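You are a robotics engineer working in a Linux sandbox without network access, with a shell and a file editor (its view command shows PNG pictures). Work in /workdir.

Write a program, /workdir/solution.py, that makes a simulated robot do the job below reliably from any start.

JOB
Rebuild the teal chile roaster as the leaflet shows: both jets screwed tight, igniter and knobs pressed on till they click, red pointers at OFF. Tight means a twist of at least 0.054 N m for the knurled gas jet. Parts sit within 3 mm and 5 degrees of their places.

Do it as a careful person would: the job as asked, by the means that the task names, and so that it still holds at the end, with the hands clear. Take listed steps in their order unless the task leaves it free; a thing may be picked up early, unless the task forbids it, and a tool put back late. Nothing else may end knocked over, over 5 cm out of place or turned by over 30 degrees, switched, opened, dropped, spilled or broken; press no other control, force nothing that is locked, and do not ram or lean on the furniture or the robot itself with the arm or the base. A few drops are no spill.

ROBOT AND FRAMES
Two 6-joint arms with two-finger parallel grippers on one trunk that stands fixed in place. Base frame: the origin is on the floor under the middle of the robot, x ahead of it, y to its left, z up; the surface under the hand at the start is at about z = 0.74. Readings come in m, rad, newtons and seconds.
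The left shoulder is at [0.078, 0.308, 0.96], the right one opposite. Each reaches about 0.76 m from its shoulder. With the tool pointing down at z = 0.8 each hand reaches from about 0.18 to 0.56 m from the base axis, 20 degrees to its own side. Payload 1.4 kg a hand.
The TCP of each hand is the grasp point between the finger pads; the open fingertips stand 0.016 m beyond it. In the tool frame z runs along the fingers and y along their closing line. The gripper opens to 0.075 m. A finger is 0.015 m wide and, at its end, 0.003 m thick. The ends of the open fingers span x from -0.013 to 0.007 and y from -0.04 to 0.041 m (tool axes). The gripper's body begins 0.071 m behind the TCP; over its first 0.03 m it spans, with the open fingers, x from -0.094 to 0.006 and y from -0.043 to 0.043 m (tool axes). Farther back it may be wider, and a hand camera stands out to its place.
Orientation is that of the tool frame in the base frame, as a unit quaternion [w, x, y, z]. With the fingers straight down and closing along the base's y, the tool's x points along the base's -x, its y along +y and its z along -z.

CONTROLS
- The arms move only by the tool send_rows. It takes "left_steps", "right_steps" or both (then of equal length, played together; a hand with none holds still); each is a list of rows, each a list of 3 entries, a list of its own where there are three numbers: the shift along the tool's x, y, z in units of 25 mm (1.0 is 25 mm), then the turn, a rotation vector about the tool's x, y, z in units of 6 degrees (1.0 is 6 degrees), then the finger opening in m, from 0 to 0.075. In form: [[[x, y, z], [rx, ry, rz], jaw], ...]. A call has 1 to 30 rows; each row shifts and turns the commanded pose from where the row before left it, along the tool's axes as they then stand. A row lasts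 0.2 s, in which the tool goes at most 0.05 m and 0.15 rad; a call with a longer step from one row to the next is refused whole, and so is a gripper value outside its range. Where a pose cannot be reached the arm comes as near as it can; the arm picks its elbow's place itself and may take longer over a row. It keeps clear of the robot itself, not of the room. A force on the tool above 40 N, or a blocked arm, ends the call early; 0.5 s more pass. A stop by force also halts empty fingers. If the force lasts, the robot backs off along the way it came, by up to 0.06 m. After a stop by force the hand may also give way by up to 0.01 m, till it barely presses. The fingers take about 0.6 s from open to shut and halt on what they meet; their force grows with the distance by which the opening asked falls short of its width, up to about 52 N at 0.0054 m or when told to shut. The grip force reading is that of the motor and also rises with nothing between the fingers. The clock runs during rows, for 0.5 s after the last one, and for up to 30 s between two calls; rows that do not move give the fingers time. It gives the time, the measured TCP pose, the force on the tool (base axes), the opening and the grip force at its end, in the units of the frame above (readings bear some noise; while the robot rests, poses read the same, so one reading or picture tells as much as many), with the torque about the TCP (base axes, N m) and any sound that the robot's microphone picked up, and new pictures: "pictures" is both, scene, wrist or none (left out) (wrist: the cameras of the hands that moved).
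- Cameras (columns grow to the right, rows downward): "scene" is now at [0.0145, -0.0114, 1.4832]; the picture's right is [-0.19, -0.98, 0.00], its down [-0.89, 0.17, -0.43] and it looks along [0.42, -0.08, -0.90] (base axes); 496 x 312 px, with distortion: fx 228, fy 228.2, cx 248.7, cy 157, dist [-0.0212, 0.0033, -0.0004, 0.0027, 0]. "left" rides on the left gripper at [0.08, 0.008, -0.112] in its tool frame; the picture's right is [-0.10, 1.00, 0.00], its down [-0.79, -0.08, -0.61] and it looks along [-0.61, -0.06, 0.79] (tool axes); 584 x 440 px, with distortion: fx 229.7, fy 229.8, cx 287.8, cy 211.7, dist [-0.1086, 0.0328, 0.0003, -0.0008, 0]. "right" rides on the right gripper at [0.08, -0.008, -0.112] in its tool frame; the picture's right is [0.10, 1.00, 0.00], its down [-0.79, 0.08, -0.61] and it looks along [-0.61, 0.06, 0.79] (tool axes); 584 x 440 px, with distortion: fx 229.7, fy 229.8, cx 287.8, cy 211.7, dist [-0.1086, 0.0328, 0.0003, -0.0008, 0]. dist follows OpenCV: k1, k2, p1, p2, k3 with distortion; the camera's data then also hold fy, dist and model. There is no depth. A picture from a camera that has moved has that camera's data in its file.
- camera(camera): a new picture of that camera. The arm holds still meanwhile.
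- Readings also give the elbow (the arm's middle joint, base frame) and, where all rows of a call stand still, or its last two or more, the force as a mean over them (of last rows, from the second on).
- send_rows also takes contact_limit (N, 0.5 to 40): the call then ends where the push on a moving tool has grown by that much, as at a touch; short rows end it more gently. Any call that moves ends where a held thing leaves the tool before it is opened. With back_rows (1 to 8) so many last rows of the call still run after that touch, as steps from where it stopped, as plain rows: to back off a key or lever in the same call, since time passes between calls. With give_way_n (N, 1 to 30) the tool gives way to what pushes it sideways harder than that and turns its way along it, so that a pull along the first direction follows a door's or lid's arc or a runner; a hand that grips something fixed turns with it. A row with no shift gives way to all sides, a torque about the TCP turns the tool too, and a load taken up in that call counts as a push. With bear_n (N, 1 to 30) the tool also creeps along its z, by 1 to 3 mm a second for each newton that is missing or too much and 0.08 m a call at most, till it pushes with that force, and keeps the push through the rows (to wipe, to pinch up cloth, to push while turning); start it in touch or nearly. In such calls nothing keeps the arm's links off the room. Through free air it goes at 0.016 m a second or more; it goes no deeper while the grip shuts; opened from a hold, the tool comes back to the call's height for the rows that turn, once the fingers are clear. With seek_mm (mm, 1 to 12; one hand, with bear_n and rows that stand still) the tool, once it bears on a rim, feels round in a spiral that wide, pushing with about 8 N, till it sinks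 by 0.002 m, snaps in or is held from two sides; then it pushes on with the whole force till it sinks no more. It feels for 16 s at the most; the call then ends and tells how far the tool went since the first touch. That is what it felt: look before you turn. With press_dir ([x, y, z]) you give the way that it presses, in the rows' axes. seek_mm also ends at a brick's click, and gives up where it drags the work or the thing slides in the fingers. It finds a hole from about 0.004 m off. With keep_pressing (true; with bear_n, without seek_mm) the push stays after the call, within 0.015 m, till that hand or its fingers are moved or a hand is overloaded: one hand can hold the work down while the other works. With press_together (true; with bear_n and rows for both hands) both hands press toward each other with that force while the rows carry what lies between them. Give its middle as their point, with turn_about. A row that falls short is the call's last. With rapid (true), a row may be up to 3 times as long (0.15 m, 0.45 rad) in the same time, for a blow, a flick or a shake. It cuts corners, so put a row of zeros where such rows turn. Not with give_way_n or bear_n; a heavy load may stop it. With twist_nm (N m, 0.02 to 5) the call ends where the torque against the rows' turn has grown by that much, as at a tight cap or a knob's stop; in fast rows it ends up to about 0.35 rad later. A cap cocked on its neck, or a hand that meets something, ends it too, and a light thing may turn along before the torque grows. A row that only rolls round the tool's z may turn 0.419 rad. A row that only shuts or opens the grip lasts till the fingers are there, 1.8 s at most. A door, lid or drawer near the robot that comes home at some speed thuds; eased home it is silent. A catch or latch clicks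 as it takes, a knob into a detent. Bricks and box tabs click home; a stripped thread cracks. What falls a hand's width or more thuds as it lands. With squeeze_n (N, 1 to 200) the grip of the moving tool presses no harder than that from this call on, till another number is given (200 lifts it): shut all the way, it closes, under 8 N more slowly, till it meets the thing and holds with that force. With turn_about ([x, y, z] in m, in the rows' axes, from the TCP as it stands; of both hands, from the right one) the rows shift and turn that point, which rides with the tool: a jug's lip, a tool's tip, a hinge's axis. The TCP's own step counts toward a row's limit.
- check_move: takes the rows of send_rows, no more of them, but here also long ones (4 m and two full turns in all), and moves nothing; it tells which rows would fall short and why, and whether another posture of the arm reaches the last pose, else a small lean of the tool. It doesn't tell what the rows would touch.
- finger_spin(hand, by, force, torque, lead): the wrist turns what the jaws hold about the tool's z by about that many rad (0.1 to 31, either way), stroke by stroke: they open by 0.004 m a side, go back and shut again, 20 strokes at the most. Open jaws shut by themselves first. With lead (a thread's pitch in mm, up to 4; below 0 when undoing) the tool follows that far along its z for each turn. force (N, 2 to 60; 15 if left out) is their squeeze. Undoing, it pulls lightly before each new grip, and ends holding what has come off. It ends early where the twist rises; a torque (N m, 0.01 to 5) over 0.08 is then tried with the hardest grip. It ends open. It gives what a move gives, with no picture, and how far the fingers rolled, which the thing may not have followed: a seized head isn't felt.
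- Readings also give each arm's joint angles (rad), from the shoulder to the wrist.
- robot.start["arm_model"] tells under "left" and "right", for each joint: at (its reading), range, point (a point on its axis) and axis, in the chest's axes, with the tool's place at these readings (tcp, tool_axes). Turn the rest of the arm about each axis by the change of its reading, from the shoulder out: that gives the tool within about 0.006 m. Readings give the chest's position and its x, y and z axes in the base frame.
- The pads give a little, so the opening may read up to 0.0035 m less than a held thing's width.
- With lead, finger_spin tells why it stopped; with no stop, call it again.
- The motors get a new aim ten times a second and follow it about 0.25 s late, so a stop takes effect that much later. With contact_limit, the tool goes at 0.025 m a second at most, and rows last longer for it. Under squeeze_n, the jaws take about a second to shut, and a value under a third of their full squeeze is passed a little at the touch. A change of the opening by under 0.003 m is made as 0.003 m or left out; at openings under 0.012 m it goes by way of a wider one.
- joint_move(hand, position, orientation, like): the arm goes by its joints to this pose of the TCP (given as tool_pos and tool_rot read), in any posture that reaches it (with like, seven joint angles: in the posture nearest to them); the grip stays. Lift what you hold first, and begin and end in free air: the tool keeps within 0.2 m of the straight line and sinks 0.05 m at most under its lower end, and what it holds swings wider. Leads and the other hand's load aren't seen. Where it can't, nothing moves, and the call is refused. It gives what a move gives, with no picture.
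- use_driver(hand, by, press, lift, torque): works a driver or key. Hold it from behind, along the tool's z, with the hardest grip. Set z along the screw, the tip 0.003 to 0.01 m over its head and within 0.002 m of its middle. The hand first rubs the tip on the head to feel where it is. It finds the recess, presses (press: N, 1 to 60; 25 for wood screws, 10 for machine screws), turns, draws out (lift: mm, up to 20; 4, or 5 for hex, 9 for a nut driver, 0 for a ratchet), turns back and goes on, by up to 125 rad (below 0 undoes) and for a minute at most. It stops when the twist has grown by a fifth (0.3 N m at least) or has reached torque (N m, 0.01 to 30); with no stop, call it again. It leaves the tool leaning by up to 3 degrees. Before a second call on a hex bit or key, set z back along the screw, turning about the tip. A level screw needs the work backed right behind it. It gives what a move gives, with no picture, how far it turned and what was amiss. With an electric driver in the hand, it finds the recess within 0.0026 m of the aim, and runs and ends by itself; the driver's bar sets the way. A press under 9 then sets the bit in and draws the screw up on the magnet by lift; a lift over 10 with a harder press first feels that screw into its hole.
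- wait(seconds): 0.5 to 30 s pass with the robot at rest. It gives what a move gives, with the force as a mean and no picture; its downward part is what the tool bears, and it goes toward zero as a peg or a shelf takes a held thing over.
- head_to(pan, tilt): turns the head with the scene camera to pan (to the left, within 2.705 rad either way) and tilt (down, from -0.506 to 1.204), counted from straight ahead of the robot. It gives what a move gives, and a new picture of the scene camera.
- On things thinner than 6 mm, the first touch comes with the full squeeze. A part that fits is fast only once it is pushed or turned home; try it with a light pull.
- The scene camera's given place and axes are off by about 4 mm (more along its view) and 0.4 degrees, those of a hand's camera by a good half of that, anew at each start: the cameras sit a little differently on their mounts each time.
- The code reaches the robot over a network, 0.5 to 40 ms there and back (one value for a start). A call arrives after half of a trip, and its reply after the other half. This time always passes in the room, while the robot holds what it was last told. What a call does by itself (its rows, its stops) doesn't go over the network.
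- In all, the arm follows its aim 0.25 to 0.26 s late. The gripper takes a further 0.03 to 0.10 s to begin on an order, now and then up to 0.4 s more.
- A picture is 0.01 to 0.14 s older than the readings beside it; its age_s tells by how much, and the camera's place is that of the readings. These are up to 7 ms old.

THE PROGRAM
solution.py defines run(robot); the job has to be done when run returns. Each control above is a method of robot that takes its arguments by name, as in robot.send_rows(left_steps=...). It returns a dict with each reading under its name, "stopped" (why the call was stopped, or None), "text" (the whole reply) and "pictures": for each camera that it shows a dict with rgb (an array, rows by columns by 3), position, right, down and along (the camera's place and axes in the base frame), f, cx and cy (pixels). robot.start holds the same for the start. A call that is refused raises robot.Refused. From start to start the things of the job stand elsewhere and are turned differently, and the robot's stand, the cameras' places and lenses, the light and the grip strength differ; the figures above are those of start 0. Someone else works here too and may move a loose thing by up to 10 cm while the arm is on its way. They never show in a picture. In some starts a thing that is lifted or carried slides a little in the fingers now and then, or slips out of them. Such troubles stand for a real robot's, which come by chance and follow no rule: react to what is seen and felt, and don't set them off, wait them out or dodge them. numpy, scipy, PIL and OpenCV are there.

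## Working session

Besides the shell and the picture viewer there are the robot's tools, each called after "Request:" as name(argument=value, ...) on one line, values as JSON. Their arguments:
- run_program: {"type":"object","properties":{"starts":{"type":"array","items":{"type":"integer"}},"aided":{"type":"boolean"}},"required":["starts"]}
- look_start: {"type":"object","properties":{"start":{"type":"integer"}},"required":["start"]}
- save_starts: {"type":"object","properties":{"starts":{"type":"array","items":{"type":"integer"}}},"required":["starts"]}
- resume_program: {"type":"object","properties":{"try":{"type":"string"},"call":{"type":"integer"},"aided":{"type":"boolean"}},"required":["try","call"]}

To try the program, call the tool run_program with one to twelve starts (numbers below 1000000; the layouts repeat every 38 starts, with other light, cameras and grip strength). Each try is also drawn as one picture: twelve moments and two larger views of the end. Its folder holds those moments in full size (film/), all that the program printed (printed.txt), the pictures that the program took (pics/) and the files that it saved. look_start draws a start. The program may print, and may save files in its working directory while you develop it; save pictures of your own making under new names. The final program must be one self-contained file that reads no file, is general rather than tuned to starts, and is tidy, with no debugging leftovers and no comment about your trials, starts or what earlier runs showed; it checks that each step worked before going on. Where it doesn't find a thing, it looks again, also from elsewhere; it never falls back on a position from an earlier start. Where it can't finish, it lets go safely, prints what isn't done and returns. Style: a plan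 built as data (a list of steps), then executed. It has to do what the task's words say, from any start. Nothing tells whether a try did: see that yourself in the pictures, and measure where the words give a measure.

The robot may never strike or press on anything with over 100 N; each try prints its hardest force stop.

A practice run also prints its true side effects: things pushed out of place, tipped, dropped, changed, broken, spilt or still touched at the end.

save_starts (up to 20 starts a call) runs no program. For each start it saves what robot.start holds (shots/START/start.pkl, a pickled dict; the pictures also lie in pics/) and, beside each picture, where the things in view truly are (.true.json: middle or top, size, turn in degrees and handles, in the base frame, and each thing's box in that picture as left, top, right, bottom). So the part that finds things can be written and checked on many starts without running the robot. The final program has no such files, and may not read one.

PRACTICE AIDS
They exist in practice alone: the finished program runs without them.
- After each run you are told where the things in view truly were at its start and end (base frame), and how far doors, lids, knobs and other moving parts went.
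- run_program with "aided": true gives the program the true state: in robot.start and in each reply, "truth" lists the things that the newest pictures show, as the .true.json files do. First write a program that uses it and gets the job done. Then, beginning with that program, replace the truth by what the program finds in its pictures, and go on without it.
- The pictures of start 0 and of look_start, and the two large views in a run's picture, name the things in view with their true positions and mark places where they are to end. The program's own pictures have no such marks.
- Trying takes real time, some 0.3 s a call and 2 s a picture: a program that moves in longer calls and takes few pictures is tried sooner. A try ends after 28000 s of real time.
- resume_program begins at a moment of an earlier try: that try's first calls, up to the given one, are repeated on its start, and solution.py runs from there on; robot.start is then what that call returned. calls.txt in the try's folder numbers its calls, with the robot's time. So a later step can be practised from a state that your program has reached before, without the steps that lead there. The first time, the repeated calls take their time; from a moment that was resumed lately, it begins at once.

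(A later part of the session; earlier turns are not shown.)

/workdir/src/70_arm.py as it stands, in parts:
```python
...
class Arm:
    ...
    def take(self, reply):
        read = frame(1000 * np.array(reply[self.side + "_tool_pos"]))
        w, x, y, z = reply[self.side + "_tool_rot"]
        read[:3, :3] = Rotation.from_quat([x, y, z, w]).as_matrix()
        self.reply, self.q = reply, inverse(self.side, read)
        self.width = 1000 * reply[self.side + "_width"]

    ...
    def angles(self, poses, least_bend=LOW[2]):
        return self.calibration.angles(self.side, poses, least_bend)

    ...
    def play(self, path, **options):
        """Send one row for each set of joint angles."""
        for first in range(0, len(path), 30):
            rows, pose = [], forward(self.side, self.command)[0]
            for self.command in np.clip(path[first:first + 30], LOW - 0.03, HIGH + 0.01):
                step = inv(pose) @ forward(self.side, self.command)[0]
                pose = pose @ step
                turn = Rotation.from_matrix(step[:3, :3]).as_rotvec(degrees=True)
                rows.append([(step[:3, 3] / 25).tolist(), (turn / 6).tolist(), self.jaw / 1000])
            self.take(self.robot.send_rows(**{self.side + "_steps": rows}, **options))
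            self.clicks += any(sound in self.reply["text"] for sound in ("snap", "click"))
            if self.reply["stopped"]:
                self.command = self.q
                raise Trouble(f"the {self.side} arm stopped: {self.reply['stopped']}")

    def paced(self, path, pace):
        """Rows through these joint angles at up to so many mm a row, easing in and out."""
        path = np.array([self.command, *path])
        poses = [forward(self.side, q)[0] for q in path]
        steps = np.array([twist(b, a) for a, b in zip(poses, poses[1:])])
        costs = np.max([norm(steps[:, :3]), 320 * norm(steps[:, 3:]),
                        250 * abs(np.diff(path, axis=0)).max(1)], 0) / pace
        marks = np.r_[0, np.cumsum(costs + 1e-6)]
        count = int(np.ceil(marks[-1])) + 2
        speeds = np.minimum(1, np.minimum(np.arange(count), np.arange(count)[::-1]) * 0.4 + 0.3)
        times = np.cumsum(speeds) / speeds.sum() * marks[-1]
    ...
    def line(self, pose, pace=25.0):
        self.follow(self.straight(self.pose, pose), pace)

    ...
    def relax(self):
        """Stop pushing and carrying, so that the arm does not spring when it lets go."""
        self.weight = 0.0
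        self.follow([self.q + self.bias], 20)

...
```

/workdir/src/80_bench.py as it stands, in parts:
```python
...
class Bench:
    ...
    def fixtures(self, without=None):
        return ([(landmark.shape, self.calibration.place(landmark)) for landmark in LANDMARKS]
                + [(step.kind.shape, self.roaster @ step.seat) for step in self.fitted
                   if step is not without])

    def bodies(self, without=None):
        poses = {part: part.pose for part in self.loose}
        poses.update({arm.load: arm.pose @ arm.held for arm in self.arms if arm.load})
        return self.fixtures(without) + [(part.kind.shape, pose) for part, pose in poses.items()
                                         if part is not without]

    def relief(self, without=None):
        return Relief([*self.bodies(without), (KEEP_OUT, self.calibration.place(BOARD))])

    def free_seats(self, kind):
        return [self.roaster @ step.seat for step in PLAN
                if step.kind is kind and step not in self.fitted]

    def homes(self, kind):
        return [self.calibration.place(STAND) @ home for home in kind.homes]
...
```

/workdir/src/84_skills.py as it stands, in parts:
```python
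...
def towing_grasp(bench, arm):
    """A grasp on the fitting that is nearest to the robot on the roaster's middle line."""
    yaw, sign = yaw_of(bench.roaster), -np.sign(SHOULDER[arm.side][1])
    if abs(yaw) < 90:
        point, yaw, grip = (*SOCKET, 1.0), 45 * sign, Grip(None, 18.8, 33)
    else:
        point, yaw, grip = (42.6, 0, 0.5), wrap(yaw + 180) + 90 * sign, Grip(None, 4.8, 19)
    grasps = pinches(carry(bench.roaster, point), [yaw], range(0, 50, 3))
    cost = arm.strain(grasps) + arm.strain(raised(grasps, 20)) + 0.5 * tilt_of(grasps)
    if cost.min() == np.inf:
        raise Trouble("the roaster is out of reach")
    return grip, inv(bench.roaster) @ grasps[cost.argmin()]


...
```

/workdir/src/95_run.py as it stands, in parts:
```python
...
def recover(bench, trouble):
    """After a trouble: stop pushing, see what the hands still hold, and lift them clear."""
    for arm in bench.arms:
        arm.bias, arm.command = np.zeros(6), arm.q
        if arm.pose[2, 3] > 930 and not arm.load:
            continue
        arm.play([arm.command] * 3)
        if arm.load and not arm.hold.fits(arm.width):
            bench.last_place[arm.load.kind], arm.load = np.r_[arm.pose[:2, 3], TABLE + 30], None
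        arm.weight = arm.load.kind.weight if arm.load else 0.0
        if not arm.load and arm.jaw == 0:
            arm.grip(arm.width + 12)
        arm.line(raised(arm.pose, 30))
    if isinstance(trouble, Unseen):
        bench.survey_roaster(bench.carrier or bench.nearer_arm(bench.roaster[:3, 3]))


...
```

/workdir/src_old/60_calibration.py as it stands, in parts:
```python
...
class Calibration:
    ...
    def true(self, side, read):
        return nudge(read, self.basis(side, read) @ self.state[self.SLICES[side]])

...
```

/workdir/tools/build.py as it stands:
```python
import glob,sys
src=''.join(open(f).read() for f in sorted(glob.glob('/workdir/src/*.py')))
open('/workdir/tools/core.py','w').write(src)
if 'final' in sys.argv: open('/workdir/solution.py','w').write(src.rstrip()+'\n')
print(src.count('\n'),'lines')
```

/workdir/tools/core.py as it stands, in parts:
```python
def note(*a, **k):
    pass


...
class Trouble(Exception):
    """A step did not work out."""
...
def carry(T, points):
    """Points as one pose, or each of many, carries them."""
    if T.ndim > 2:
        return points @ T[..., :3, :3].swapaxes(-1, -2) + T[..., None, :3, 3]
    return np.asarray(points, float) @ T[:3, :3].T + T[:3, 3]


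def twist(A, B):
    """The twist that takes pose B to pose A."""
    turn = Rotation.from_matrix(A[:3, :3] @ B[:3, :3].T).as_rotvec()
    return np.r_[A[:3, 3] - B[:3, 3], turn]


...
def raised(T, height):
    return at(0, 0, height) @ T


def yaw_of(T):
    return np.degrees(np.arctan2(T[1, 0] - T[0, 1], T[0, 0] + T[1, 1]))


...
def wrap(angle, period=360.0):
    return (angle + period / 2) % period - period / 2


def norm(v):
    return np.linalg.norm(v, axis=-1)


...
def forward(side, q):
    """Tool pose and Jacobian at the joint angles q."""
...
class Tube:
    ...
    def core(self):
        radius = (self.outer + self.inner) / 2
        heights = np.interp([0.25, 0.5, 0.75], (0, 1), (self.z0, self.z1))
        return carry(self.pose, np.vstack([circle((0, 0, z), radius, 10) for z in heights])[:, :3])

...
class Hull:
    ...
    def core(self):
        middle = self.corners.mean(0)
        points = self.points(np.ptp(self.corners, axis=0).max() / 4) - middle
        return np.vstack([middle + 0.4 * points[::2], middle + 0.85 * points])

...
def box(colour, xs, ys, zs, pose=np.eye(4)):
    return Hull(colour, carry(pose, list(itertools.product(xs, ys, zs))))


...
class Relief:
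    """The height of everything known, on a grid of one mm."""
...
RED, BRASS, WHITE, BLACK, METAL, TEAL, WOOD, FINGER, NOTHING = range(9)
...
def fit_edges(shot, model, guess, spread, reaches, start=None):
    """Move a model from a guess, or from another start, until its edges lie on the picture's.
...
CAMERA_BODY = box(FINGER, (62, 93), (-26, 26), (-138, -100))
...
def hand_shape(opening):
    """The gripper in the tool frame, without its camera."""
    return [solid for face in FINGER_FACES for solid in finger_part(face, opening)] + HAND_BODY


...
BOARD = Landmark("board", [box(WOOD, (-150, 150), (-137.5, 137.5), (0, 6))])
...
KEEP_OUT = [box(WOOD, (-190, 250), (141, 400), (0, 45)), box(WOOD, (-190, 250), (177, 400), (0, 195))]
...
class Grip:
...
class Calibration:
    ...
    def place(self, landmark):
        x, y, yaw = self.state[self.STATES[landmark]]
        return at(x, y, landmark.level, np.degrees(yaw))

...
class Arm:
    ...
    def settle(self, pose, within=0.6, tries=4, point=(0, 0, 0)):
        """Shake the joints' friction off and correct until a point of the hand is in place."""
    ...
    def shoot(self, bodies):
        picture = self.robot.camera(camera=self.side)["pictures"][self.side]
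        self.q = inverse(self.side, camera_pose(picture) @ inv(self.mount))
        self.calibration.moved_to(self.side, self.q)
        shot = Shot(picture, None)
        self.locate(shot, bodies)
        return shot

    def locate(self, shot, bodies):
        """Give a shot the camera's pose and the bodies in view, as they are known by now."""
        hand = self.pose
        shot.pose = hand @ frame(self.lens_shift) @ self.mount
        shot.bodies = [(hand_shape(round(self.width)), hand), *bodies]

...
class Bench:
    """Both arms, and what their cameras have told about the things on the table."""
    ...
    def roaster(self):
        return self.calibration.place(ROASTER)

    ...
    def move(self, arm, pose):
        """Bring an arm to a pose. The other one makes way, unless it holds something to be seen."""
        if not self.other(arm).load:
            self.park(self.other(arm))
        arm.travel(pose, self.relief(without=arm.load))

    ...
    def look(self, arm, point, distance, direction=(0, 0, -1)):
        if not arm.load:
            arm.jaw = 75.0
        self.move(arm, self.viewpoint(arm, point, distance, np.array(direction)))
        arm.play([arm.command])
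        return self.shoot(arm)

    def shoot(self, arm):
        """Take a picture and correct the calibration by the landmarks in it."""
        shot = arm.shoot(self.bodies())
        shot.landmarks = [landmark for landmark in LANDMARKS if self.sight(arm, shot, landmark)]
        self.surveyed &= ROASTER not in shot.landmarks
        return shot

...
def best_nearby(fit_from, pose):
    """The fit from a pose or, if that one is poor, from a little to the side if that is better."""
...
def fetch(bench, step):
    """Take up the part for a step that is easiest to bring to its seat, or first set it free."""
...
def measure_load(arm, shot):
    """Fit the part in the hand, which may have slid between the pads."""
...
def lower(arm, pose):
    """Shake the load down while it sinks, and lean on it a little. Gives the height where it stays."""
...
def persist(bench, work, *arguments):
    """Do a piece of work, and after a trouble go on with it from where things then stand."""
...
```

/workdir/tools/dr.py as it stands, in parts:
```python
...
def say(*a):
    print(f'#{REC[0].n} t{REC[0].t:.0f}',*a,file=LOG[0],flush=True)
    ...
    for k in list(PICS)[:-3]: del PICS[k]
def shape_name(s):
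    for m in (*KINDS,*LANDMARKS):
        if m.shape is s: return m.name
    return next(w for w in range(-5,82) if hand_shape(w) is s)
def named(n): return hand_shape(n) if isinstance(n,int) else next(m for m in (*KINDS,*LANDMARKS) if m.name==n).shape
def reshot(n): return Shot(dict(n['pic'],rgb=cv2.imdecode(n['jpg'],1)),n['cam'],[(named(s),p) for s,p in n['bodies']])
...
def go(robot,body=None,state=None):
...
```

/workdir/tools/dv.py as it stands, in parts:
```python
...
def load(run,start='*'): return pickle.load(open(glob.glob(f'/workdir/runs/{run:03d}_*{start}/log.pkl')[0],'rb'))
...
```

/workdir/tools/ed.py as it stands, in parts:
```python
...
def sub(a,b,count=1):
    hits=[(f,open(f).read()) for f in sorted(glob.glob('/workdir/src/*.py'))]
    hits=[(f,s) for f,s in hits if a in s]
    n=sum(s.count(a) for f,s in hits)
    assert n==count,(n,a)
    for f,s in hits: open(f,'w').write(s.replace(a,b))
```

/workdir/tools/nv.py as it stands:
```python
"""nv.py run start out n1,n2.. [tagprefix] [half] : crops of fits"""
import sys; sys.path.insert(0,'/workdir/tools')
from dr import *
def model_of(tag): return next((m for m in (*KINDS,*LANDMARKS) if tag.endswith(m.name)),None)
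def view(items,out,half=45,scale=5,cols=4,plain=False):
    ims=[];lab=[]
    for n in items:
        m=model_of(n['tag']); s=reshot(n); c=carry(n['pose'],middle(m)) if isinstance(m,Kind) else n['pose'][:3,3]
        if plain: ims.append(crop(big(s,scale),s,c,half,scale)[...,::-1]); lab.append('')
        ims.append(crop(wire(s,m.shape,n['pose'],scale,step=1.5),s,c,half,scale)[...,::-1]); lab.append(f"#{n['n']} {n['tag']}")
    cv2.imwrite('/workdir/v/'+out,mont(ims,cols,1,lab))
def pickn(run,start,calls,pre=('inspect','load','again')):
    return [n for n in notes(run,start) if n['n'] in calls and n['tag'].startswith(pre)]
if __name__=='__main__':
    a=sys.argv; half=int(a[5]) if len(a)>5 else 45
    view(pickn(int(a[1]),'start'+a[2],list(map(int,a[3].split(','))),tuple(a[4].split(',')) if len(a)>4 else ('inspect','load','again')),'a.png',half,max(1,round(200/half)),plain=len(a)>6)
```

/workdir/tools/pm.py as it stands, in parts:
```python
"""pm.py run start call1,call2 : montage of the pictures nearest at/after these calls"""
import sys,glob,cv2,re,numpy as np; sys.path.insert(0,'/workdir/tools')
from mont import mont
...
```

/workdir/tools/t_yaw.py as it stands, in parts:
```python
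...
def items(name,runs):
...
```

View /workdir/v/a.png

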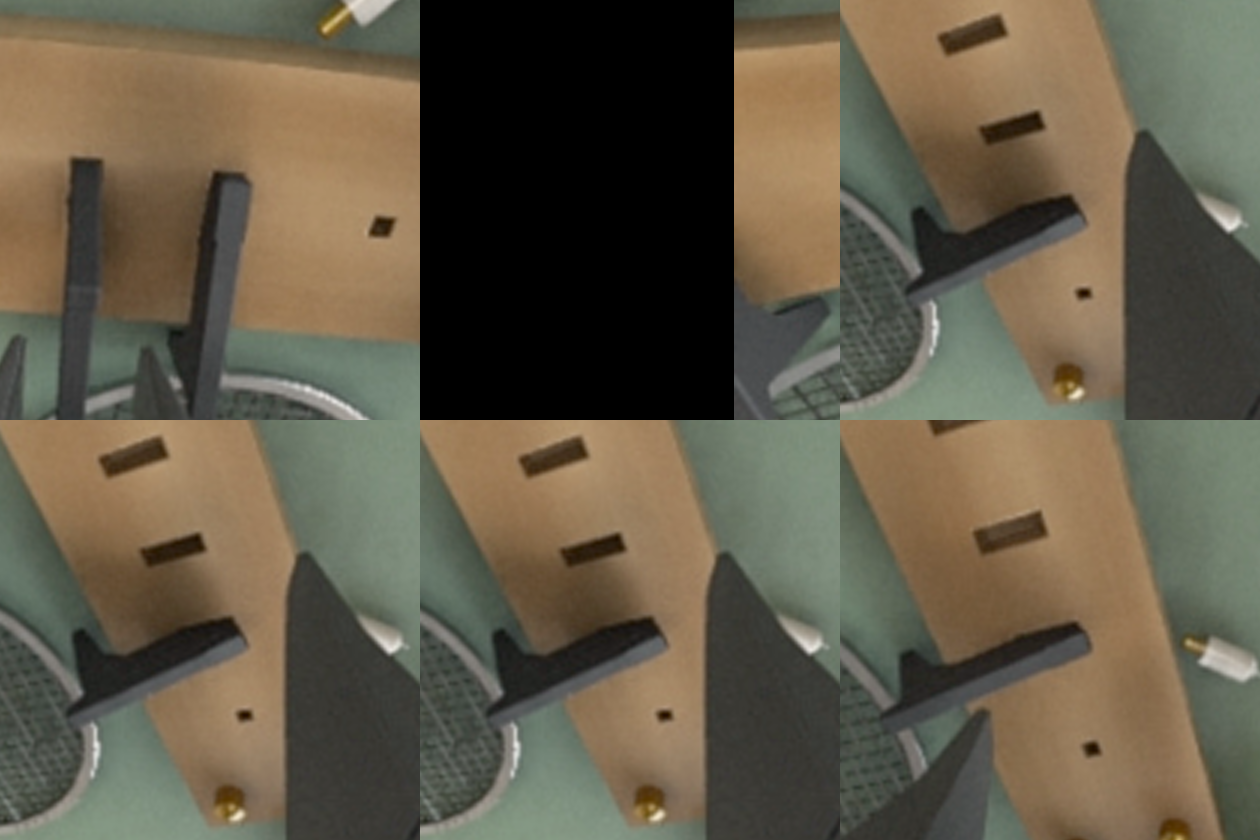

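```bash
cd /workdir; cat tools/ed.py; cat > /tmp/e.py <<'EOF'
import sys; sys.path.insert(0,'/workdir/tools')
from ed import sub
sub('70_arm.py','''        """Send one row for each set of joint angles."""
        for first in range(0, len(path), 30):
            rows, pose = [], forward(self.side, self.command)[0]
            for self.command in np.clip(path[first:first + 30], LOW - 0.03, HIGH + 0.01):
                step = inv(pose) @ forward(self.side, self.command)[0]
                pose = pose @ step
                turn = Rotation.from_matrix(step[:3, :3]).as_rotvec(degrees=True)
                rows.append([(step[:3, 3] / 25).tolist(), (turn / 6).tolist(), self.jaw / 1000])
            self.take(self.robot.send_rows(**{self.side + "_steps": rows}, **options))
            self.clicks += any(sound in self.reply["text"] for sound in ("snap", "click"))
            if self.reply["stopped"]:
                self.command = self.q
                raise Trouble(f"the {self.side} arm stopped: {self.reply['stopped']}")
''','''        """Send one row for each set of joint angles."""
        path, fell_short = np.clip(path, LOW - 0.03, HIGH + 0.01), False
        for piece in np.split(path, range(30, len(path), 30)):
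            poses = np.array([forward(self.side, q)[0] for q in (self.command, *piece)])
            steps = inv(poses[:-1]) @ poses[1:]
            turns = Rotation.from_matrix(steps[:, :3, :3]).as_rotvec(degrees=True)
            rows = [[shift.tolist(), turn.tolist(), self.jaw / 1000]
                    for shift, turn in zip(steps[:, :3, 3] / 25, turns / 6)]
            self.take(self.robot.send_rows(**{self.side + "_steps": rows}, **options))
            self.command = self.q if self.reply["stopped"] else piece[-1]
            self.clicks += any(sound in self.reply["text"] for sound in ("snap", "click"))
            fell_short |= "out of reach" in self.reply["text"]
            if self.reply["stopped"]:
                raise Trouble(f"the {self.side} arm stopped: {self.reply['stopped']}")
        if fell_short:
            self.anchor()

    def anchor(self):
        """Command the pose where the hand is, since rows that fell short leave the command unknown."""
        position, orientation, like = (self.reply[f"{self.side}_{name}"]
                                       for name in ("tool_pos", "tool_rot", "joint angles"))
        self.command = self.q
        self.take(self.robot.joint_move(hand=self.side, position=position, orientation=orientation, like=like))
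''')
sub('95_run.py','''        arm.bias, arm.command = np.zeros(6), arm.q
        if arm.pose[2, 3] > 930 and not arm.load:
            continue
        arm.play([arm.command] * 3)
''','''        arm.bias = np.zeros(6)
        if arm.pose[2, 3] > 930 and not arm.load:
            continue
        arm.relax()
''')
sub('84_skills.py','''    """A grasp on the fitting that is nearest to the robot on the roaster's middle line."""
    yaw, sign = yaw_of(bench.roaster), -np.sign(SHOULDER[arm.side][1])
    if abs(yaw) < 90:
        point, yaw, grip = (*SOCKET, 1.0), 45 * sign, Grip(None, 18.8, 33)
    else:
        point, yaw, grip = (42.6, 0, 0.5), wrap(yaw + 180) + 90 * sign, Grip(None, 4.8, 19)
''','''    """A grasp on a fitting on the roaster's middle line, within reach and with room for the pull."""
    sign = -np.sign(SHOULDER[arm.side][1])
    point, yaw, grip = min([((*SOCKET, 1.0), 45 * sign, Grip(None, 18.8, 33)),
                            ((42.6, 0, 0.5), wrap(yaw_of(bench.roaster), 180) + 90 * sign, Grip(None, 4.8, 19))],
                           key=lambda hold: abs(carry(bench.roaster, hold[0])[0] - 480))
''')
sub('80_bench.py','''        return self.fixtures(without) + [(part.kind.shape, pose) for part, pose in poses.items()
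                                         if part is not without]

    def relief(self, without=None):
        return Relief([*self.bodies(without), (KEEP_OUT, self.calibration.place(BOARD))])
''','''        return self.fixtures(without) + [(part.kind.shape, pose) for part, pose in poses.items()
                                         if part is not without]

    def around(self, arm):
        """What lies in an arm's way or view. That includes the other hand while it holds something."""
        other = self.other(arm)
        return [(other.shape + [CAMERA_BODY], other.pose)] * bool(other.load)

    def relief(self, without=None, more=()):
        return Relief([*self.bodies(without), *more, (KEEP_OUT, self.calibration.place(BOARD))])
''')
EOF
python /tmp/e.py; grep -n "relief(without=arm.load)\|self.bodies()\|hand_shape(" src/*.py
```

```text
import glob
def sub(a,b,count=1):
    hits=[(f,open(f).read()) for f in sorted(glob.glob('/workdir/src/*.py'))]
    hits=[(f,s) for f,s in hits if a in s]
    n=sum(s.count(a) for f,s in hits)
    assert n==count,(n,a)
    for f,s in hits: open(f,'w').write(s.replace(a,b))
src/51_hand.py:21:def hand_shape(opening):
src/51_hand.py:29:    shape = hand_shape(opening)
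src/70_arm.py:160:        shot.bodies = [(hand_shape(round(self.width)), hand), *bodies]
src/80_bench.py:62:            arm.travel(pose, self.relief(without=arm.load))
src/80_bench.py:68:        arm.travel(pose, self.relief(without=arm.load))
src/80_bench.py:75:        relief, points, options = self.relief(without=arm.load), arm.outline(), []
src/80_bench.py:96:        shot = arm.shoot(self.bodies())
src/80_bench.py:130:        arm.locate(shot, self.bodies())
src/80_bench.py:220:        arm.locate(shot, self.bodies())
src/80_bench.py:221:        shot.blank(self.bodies())
src/80_bench.py:250:                arm.locate(shot, self.bodies())Traceback (most recent call last):
  File "/tmp/e.py", line 3, in <module>
    sub('70_arm.py','''        """Send one row for each set of joint angles."""
    ~~~^^^^^^^^^^^^^^^^^^^^^^^^^^^^^^^^^^^^^^^^^^^^^^^^^^^^^^^^^^^^^^^^^^^^^^^^
            for first in range(0, len(path), 30):
            ^^^^^^^^^^^^^^^^^^^^^^^^^^^^^^^^^^^^^
    ...<33 lines>...
            self.take(self.robot.joint_move(hand=self.side, position=position, orientation=orientation, like=like))
            ^^^^^^^^^^^^^^^^^^^^^^^^^^^^^^^^^^^^^^^^^^^^^^^^^^^^^^^^^^^^^^^^^^^^^^^^^^^^^^^^^^^^^^^^^^^^^^^^^^^^^^^
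    ''')
    ^^^^
  File "/workdir/tools/ed.py", line 6, in sub
    assert n==count,(n,a)
           ^^^^^^^^
AssertionError: (0, '70_arm.py')
```

```bash
cd /workdir; python - <<'EOF'
import re
s=open('/tmp/e.py').read()
s=re.sub(r"sub\('\d\d_\w+\.py',","sub(",s)
s=s[:s.index("sub('''        return self.fixtures(without)")]
s+='''
sub("""    def relief(self, without=None):
        return Relief([*self.bodies(without), (KEEP_OUT, self.calibration.place(BOARD))])
""",\'\'\'    def around(self, arm, without=None):
        """What lies in an arm's view or way. That includes the other hand while it holds something."""
        other = self.other(arm)
        hand = [(hand_shape(round(other.width)), other.pose), (CAMERA_BODY, other.pose)]
        return self.bodies(without) + (hand if other.load else [])

    def relief(self, without=None, arm=None):
        bodies = self.around(arm, arm.load) if arm else self.bodies(without)
        return Relief([*bodies, (KEEP_OUT, self.calibration.place(BOARD))])
\'\'\')
sub("self.relief(without=arm.load)","self.relief(arm=arm)",3)
sub("shot = arm.shoot(self.bodies())","shot = arm.shoot(self.around(arm))")
sub("""        arm.locate(shot, self.bodies())
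        return True""","""        arm.locate(shot, self.around(arm))
        return True""")
sub("CAMERA_BODY = box(FINGER, (62, 93), (-26, 26), (-138, -100))","CAMERA_BODY = [box(FINGER, (62, 93), (-26, 26), (-138, -100))]")
sub("shape[2:] + [CAMERA_BODY]","shape[2:] + CAMERA_BODY")
'''
open('/tmp/e.py','w').write(s)
EOF
python /tmp/e.py; python - <<'EOF'
s=open('/workdir/tools/dr.py').read()
s=s.replace("def shape_name(s):\n","def shape_name(s):\n    if s is CAMERA_BODY: return 'camera'\n").replace("def named(n): return hand_shape(n) if","def named(n): return CAMERA_BODY if n=='camera' else hand_shape(n) if")
open('/workdir/tools/dr.py','w').write(s)
EOF
python tools/build.py; cat tools/tv.py | head -30
```

```text
2024 lines
"""tv.py run start calls tags half : crops with fit (magenta) and true pose (cyan), relative to the roaster"""
import sys; sys.path.insert(0,'/workdir/tools')
from nv import *
def true_pose(n,m,rel=True):
    c=carry(n['pose'],middle(m)); ts=[t for t in n['truth'] if t['name']==NAMES[m.name]]
    t=min(ts,key=lambda t:norm(1000*np.array(t['centre'])-c)); p=1000*np.array(t['centre'])
    T=at(*p,yaw_of(n['pose']))@frame(-middle(m))
    R=[x for x in n['truth'] if x['name']=='chile roaster']
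    return n['roaster']@inv(true_roaster(R))@T if R and rel else T
if __name__=='__main__':
    a=sys.argv; half=int(a[5]); scale=max(1,round(180/half)); ims=[];lab=[]
    for n in pickn(int(a[1]),'start'+a[2],list(map(int,a[3].split(','))),tuple(a[4].split(','))):
        m=model_of(n['tag']); s=reshot(n); c=carry(n['pose'],middle(m))
        ims.append(crop(big(s,scale),s,c,half,scale)[...,::-1]); lab.append('')
        im=wire(s,m.shape,n['pose'],scale,step=1.5); im=wire(s,m.shape,true_pose(n,m),scale,im,(0,255,255),1.5)
        ims.append(crop(im,s,c,half,scale)[...,::-1]); lab.append(f"#{n['n']} {n['tag']}")
    cv2.imwrite('/workdir/v/a.png',mont(ims,4,1,lab))
```

```bash
cd /workdir; cat > solution.py <<'EOF'
import sys; sys.path.insert(0,'/workdir/tools')
from dr import *
def watch(b,arm,accept=True):
    w,guess,kind=b.other(arm),arm.pose@arm.held,arm.load.kind
    side=np.sign(SHOULDER[w.side][1])
    shot=b.look(w,guess[:3,3],240,(0.3,-side,-1))
    hand=arm.pose; lever=np.eye(6); lever[:3,3:]=np.cross(np.eye(3),(arm.held-PADS)[:3,3]).T; lever=np.kron(np.eye(2),hand[:3,:3])@lever
    doubt=lever@np.diag(np.r_[3,0.1,3,np.radians([0.1,3,0.1])]**2)@lever.T
    fit=best_nearby(lambda s: fit_edges(shot,kind,guess,doubt,(6,4,3,2,2),s),guess)
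    core.note('load watched '+kind.name,shot,kind,fit,twist(inv(hand)@fit.pose,arm.held),norm(shot.eye-guess[:3,3]))
    if accept and fit.score>0.5: arm.held=inv(hand)@fit.pose
def body(b):
    for work in (get_bearings,bring_roaster,Bench.survey_parts): core.persist(b,work)
    step=PLAN[10]; fetch(b,step); arm=b.carrier; st=step.seat
    def hand(h=0,s=(0,0)): return b.roaster@st@at(*s,h)@inv(arm.held)
    def own():
        keep=arm.held; measure_load(arm,b.shoot(arm)); arm.held=keep
    b.move(arm,hand(28,(0,17))); arm.settle(hand(28,(0,17)),tries=1); own(); watch(b,arm)
    def attempt(s,seek):
        arm.settle(hand(20,s),0.5,4,arm.held[:3,3]); off=lambda: (inv(b.roaster@st)@arm.pose@arm.held)[:3,3]
        o=off()
        if seek:
            arm.line(hand(16,s),10); o1=off()
            r=arm.robot.send_rows(**{arm.side+'_steps':[[[0,0,0],[0,0,0],0.0]]*2},bear_n=6,seek_mm=5); arm.take(r); o2=off(); arm.anchor()
            say('SEEK',s,o,o1,o2,off(),r['time_s'])
        else:
            d=lower(arm,hand(0,s)); say('TRY',s,o,off())
        arm.weight=0.6; arm.relax(); arm.line(raised(arm.pose,26-off()[2]))
    for s in [(0,0),(1.5,0),(-1.5,0),(3,0),(-3,0),(0,1.5),(0,-1.5),(0,2.5),(0,-2.5)]: attempt(s,False)
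    arm.settle(hand(28,(0,17)),tries=1); own(); watch(b,arm)
    for s in [(3.5,0),(-3.5,0),(0,3),(2.5,-2.5)]:
        attempt(s,True); arm.settle(hand(28,(0,17)),tries=1); b.shoot(arm); watch(b,arm)
def run(robot): go(robot,body)
EOF
```

```text
(no output)
```

Request:
run_program(starts=[26], aided=true)

```text
start 26: the program ran to its end; ended at 230 s after 137 calls; force stops 0; side effects: roaster support3 is still touched; picture: runs/042_start26/film.png
truly, at the start (base frame, m): chile roaster middle [0.623, 0.103, 0.779], turned -88.0 degrees; burner body middle [0.697, 0.321, 0.767], turned -90.0 degrees; large flame ring middle [0.697, 0.467, 0.753], turned -90.0 degrees; large flame cover middle [0.548, 0.465, 0.752], turned -90.0 degrees; small flame ring middle [0.58, 0.283, 0.753], turned -90.0 degrees; small flame cover middle [0.58, 0.355, 0.753], turned -90.0 degrees; pan support middle [0.514, -0.185, 0.784], turned -180.0 degrees; pan support middle [0.514, -0.225, 0.784], turned -180.0 degrees; pan support middle [0.514, -0.265, 0.784], turned -180.0 degrees; pan support middle [0.514, -0.305, 0.784], turned -180.0 degrees; roasting screen middle [0.669, -0.201, 0.758], turned -89.0 degrees; knurled gas jet middle [0.472, -0.085, 0.77], turned -90.0 degrees; knurled gas jet middle [0.518, -0.085, 0.77], turned -90.0 degrees; spark igniter middle [0.441, -0.159, 0.746], turned -105.0 degrees; gas knob middle [0.448, 0.285, 0.758], turned 67.0 degrees; gas knob middle [0.404, 0.391, 0.754], turned -112.0 degrees
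truly, at the end (base frame, m): chile roaster middle [0.331, 0.099, 0.779], turned -78.0 degrees; burner body middle [0.697, 0.321, 0.767], turned -90.0 degrees; large flame ring middle [0.697, 0.467, 0.753], turned -90.0 degrees; large flame cover middle [0.548, 0.465, 0.752], turned -90.0 degrees; small flame ring middle [0.58, 0.283, 0.753], turned -90.0 degrees; small flame cover middle [0.58, 0.355, 0.753], turned -90.0 degrees; pan support middle [0.514, -0.185, 0.784], turned -180.0 degrees; pan support middle [0.514, -0.225, 0.784], turned -180.0 degrees; pan support middle [0.514, -0.265, 0.784], turned -180.0 degrees; pan support middle [0.285, 0.147, 0.861], turned 147.0 degrees; roasting screen middle [0.669, -0.201, 0.758], turned -89.0 degrees; knurled gas jet middle [0.472, -0.085, 0.77], turned -90.0 degrees; knurled gas jet middle [0.518, -0.085, 0.77], turned -90.0 degrees; spark igniter middle [0.441, -0.159, 0.746], turned -105.0 degrees; gas knob middle [0.448, 0.285, 0.758], turned 67.0 degrees; gas knob middle [0.404, 0.391, 0.754], turned -112.0 degrees
Traceback (most recent call last):
  File "/workdir/tools/dr.py", line 80, in go
    if body: body(B(REC[0]))
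             ~~~~^^^^^^^^^^^
  File "solution.py", line 29, in body
    for s in [(0,0),(1.5,0),(-1.5,0),(3,0),(-3,0),(0,1.5),(0,-1.5),(0,2.5),(0,-2.5)]: attempt(s,False)
                                                                                      ~~~~~~~^^^^^^^^^
  File "solution.py", line 27, in attempt
    d=lower(arm,hand(0,s)); say('TRY',s,o,off())
TypeError: lower() missing 1 required positional argument: 'zs'
```

```bash
cd /workdir; python tools/lg.py 42 26 2 | grep -v "sight [sb]\|stock\|again" | cut -c1-260 | tail -n +10
```

```text
#12 ===== bring_roaster real 24 cpu 3
#16 sight roaster s0.61 n348 (2.4 0.2 3.1 | 0.1 0.2 -0.1) 3.31 | err (6.3 0.4 0.0 | 0.0 0.0 -0.2)
#21 reached (0.7 0.0 0.1 | -0.1 -0.2 -0.1)
#22 gripped 17.80 18.80 (0.9 -0.2 -0.4 | 0.1 -0.2 -0.0)
#32 drag (468.6 102.3 819.0 | yaw -44.4 tilt 34.4) (6.8 -0.8 1.5 | -1.1 -0.8 0.4) 17.00 17.80
#37 sight roaster s0.66 n367 (3.1 2.2 0.6 | -0.0 -0.0 2.5) 1.13 | err (3.8 -2.2 0.0 | 0.0 0.0 -2.2)
#40 sight roaster s0.73 n328 (-1.2 1.4 -0.4 | -0.3 0.2 0.0) 1.82 | err (6.4 -0.5 0.0 | 0.0 0.0 0.1)
#45 reached (-1.5 0.1 0.6 | 0.1 -0.3 -0.2)
#46 gripped 17.80 18.80 (-1.0 2.1 0.8 | 0.5 -0.3 -0.2)
#60 drag (376.7 101.5 820.7 | yaw -38.9 tilt 13.6) (10.5 -1.6 1.9 | -1.1 -1.4 0.0) 17.00 17.80
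#65 sight roaster s0.78 n340 (3.1 2.8 0.3 | -0.1 0.3 2.7) 2.28 | err (2.4 -5.0 0.0 | 0.0 0.0 -3.3)
#68 sight roaster s0.65 n320 (0.1 2.4 0.4 | -0.6 -0.4 -0.2) 3.82 | err (5.2 -2.6 0.0 | 0.0 0.0 -0.7)
#72 reached (0.3 0.2 1.1 | 0.1 -0.0 -0.1)
#73 gripped 4.40 4.80 (0.5 0.4 1.3 | 0.1 -0.5 -2.5)
#77 ** send_rows stopped in row 4 (left hand): the arm was blocked; the commanded pose is now the measured one
#77 TROUBLE the left arm stopped: stopped in row 4 (left hand): the arm was blocked; the commanded pose is now the measured one
#83 sight roaster s0.69 n342 (1.1 1.3 0.2 | -0.2 0.0 1.5) 0.65 | err (3.5 -1.4 0.0 | 0.0 0.0 -1.4)
#86 reached (-0.3 0.1 0.7 | -0.2 -0.1 -0.1)
#87 gripped 4.40 4.80 (0.3 0.7 0.6 | -0.1 -0.4 -2.1)
#101 drag (389.5 108.1 820.4 | yaw -65.9 tilt 15.9) (10.4 -0.2 2.2 | -0.4 -2.3 -0.5) 17.00 4.10
#106 sight roaster s0.75 n357 (2.0 -1.3 0.1 | -0.3 0.1 3.6) 2.09 | err (1.7 -0.9 0.0 | 0.0 0.0 -3.9)
#106 ===== survey_parts real 191 cpu 4
#117 sight roaster s0.66 n199 (-6.6 2.7 -2.2 | 0.5 0.5 -0.3) 8.30 | err (3.3 -1.8 0.0 | 0.0 0.0 -0.3)
#120 sight roaster s0.80 n81 (-0.8 -0.2 -0.0 | 0.6 0.6 0.1) 4.28 | err (2.1 -0.7 0.0 | 0.0 0.0 0.1)
#120 route 29.83 right (495.8 -307.5 746.0 | yaw 3.1 tilt 0.0) (495.1 -307.6 786.9 | yaw 3.1 tilt 10.0)
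#127 reached (-0.1 0.3 -0.8 | 0.0 -0.1 0.4)
#128 gripped 7.40 7.60 (-0.1 0.1 -0.5 | 0.0 0.0 0.4)
#132 sight roaster s0.89 n307 (3.6 -3.9 1.8 | 0.1 0.7 -0.2) 1.20 | err (1.9 -1.1 0.0 | 0.0 0.0 0.2)
#132 load pan support (263.9 161.2 819.9 | yaw -31.7 tilt 3.7) s0.64 n48 (1.1 -2.8 0.1 | 2.7 1.0 -1.5) | err [-2.2 1.1 1.2] rel [-3.3 3.3 1.2] true [-56.7 61.6 18.5] tilt 1 dyaw 1.3
#135 sight roaster s0.65 n377 (-2.7 -2.3 -2.5 | -0.0 1.2 -0.5) 9.29 | err (1.9 -1.0 0.0 | 0.0 0.0 0.3)
#135 load watched pan support (268.2 161.8 818.2 | yaw -32.8 tilt 0.8) s0.74 n31 (-1.7 0.3 2.3 | -0.0 0.4 -0.0) 272.90 | err [ 0.4 -0.1 -0.2] rel [-0.9 1.8 -0.2] true [-56.7 61.6 18.5] tilt 1 dya
Traceback (most recent call last):
  File "/workdir/tools/dr.py", line 80, in go
    if body: body(B(REC[0]))
             ~~~~^^^^^^^^^^^
  File "solution.py", line 29, in body
    for s in [(0,0),(1.5,0),(-1.5,0),(3,0),(-3,0),(0,1.5),(0,-1.5),(0,2.5),(0,-2.5)]: attempt(s,False)
                                                                                      ~~~~~~~^^^^^^^^^
  File "solution.py", line 27, in attempt
    d=lower(arm,hand(0,s)); say('TRY',s,o,off())
TypeError: lower() missing 1 required positional argument: 'zs'
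#137 end real 270 cpu 15
```

```bash
cd /workdir; for f in runs/03[2-9]_start*/log.txt runs/04*/log.txt; do tail -1 $f | sed "s|^|$(echo $f | cut -d/ -f2) |"; done | awk '{printf "%s %s %s r%s c%s ratio %.2f\n",$1,$2,$3,$6,$8,$6/substr($3,2)}' | column -c 200; grep "=====" runs/042_start26/log.txt; uptime
```

```text
#0 t0 ===== get_bearings real 0 cpu 0
#12 t23 ===== bring_roaster real 24 cpu 3
#106 t164 ===== survey_parts real 191 cpu 4
 02:37:09 up  8:13,  0 users,  load average: 0.01, 0.01, 0.02bash: column: command not found
```

```bash
cd /workdir; for f in runs/03[2-9]_start*/log.txt runs/04*/log.txt; do tail -1 $f | sed "s|^|$(echo $f | cut -d/ -f2) |"; done | awk '{printf "%s %s %s r%s c%s x%.2f | ",$1,$2,$3,$6,$8,$6/substr($3,2); if(NR%3==0) print ""}'; ls -l --time-style=full-iso runs/03[789]_start*/log.txt | awk '{print $7,$9}' | cut -c1-8,19- | tr '\n' ' '
```

```text
034_start2 #449 t842 r907 c26 x1.08 | 034_start4 #441 t807 r881 c24 x1.09 | 035_start1 #478 t864 r993 c49 x1.15 | 
035_start12 #446 t802 r868 c27 x1.08 | 035_start6 #336 t624 r682 c34 x1.09 | 035_start9 #335 t615 r668 c45 x1.09 | 
037_start0 #855 t1591 r1878 c68 x1.18 | 037_start1 #553 t1012 r1327 c37 x1.31 | 037_start10 #445 t790 r1015 c49 x1.28 | 
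037_start11 #775 t1493 r1898 c67 x1.27 | 037_start20 #625 t1216 r1579 c35 x1.30 | 037_start32 #765 t1590 r2017 c50 x1.27 | 
037_start34 #415 t763 r1052 c67 x1.38 | 037_start9 #703 t1378 r1687 c61 x1.22 | 038_start0 #1158 t2434 r3827 c152 x1.57 | 
038_start13 #781 t1740 r2977 c80 x1.71 | 038_start2 #1201 t2431 r3841 c185 x1.58 | 038_start22 #834 t1876 r3064 c113 x1.63 | 
038_start23 #1208 t2622 r3934 c205 x1.50 | 038_start3 #689 t1505 r2750 c61 x1.83 | 038_start31 #984 t2165 r3684 c122 x1.70 | 
038_start5 #745 t1540 r2393 c96 x1.55 | 038_start7 #660 t1346 r2226 c90 x1.65 | 038_start9 #882 t1949 r3676 c132 x1.89 | 
039_start0 #1071 t2017 r2247 c85 x1.11 | 039_start13 #683 t1267 r1432 c45 x1.13 | 039_start23 #509 t938 r1034 c146 x1.10 | 
039_start26 #268 t392 r411 c6 x1.05 | 039_start3 #553 t1074 r1222 c87 x1.14 | 039_start9 #862 t1693 r2017 c125 x1.19 | 
040_start3 #3 t6 r4 c0 x0.67 | 041_start0 #46 t113 r83 c1 x0.73 | 042_start26 #137 t230 r270 c15 x1.17 | 
23:56:45 runs/037_start0/log.txt 23:46:28 runs/037_start1/log.txt 23:42:11 runs/037_start10/log.txt 23:55:58 runs/037_start11/log.txt 23:51:43 runs/037_start20/log.txt 23:57:58 runs/037_start32/log.txt 23:41:53 runs/037_start34/log.txt 23:53:33 runs/037_start9/log.txt 01:18:49 runs/038_start0/log.txt 01:03:11 runs/038_start13/log.txt 01:20:02 runs/038_start2/log.txt 01:06:07 runs/038_start22/log.txt 01:20:37 runs/038_start23/log.txt 00:59:27 runs/038_start3/log.txt 01:17:21 runs/038_start31/log.txt 00:54:47 runs/038_start5/log.txt 00:50:50 runs/038_start7/log.txt 01:14:48 runs/038_start9/log.txt 02:15:25 runs/039_start0/log.txt 02:01:39 runs/039_start13/log.txt 01:54:37 runs/039_start23/log.txt 01:44:11 runs/039_start26/log.txt 01:57:42 runs/039_start3/log.txt 02:10:54 runs/039_start9/log.txt 
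```

```bash
cd /workdir; sed -i 's/d=lower(arm/d=core.lower(arm/' solution.py; python - <<'EOF'
import glob,json
for s in range(38):
    fs=glob.glob(f'/workdir/shots/{s}/pics/*scene*.true.json') or glob.glob(f'/workdir/shots/{s}/*scene*.true.json')
    t=json.load(open(fs[0])); t=t if isinstance(t,list) else t.get('things',t)
    r=[x for x in t if x['name']=='chile roaster'][0]; print(s,r['centre'][:2],r['yaw'],end=' | ')
EOF
```

```text
0 [0.59, -0.053] -91.0 | 1 [0.61, 0.001] -90.0 | 2 [0.573, 0.0] -90.0 | 3 [0.566, -0.11] -90.0 | 4 [0.56, -0.014] -89.0 | 5 [0.624, -0.004] -89.0 | 6 [0.558, -0.006] -92.0 | 7 [0.611, 0.06] -89.0 | 8 [0.623, 0.05] -90.0 | 9 [0.512, -0.002] 89.0 | 10 [0.557, -0.011] -87.0 | 11 [0.568, -0.013] -88.0 | 12 [0.573, -0.05] -90.0 | 13 [0.563, -0.004] -88.0 | 14 [0.547, 0.0] -91.0 | 15 [0.545, -0.015] -92.0 | 16 [0.555, 0.003] -88.0 | 17 [0.573, 0.05] -90.0 | 18 [0.573, -0.1] -90.0 | 19 [0.61, 0.056] -87.0 | 20 [0.623, 0.06] -90.0 | 21 [0.566, -0.068] -90.0 | 22 [0.589, -0.053] -88.0 | 23 [0.61, -0.107] 88.0 | 24 [0.554, -0.101] -87.0 | 25 [0.539, 0.094] -88.0 | 26 [0.623, 0.103] -88.0 | 27 [0.541, 0.047] -96.0 | 28 [0.543, -0.005] -92.0 | 29 [0.57, -0.002] -89.0 | 30 [0.569, -0.001] -91.0 | 31 [0.573, 0.0] -90.0 | 32 [0.573, 0.05] -90.0 | 33 [0.515, 0.013] 91.0 | 34 [0.594, -0.052] -88.0 | 35 [0.608, -0.057] -90.0 | 36 [0.55, 0.001] -90.0 | 37 [0.573, 0.0] -90.0 | 
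```

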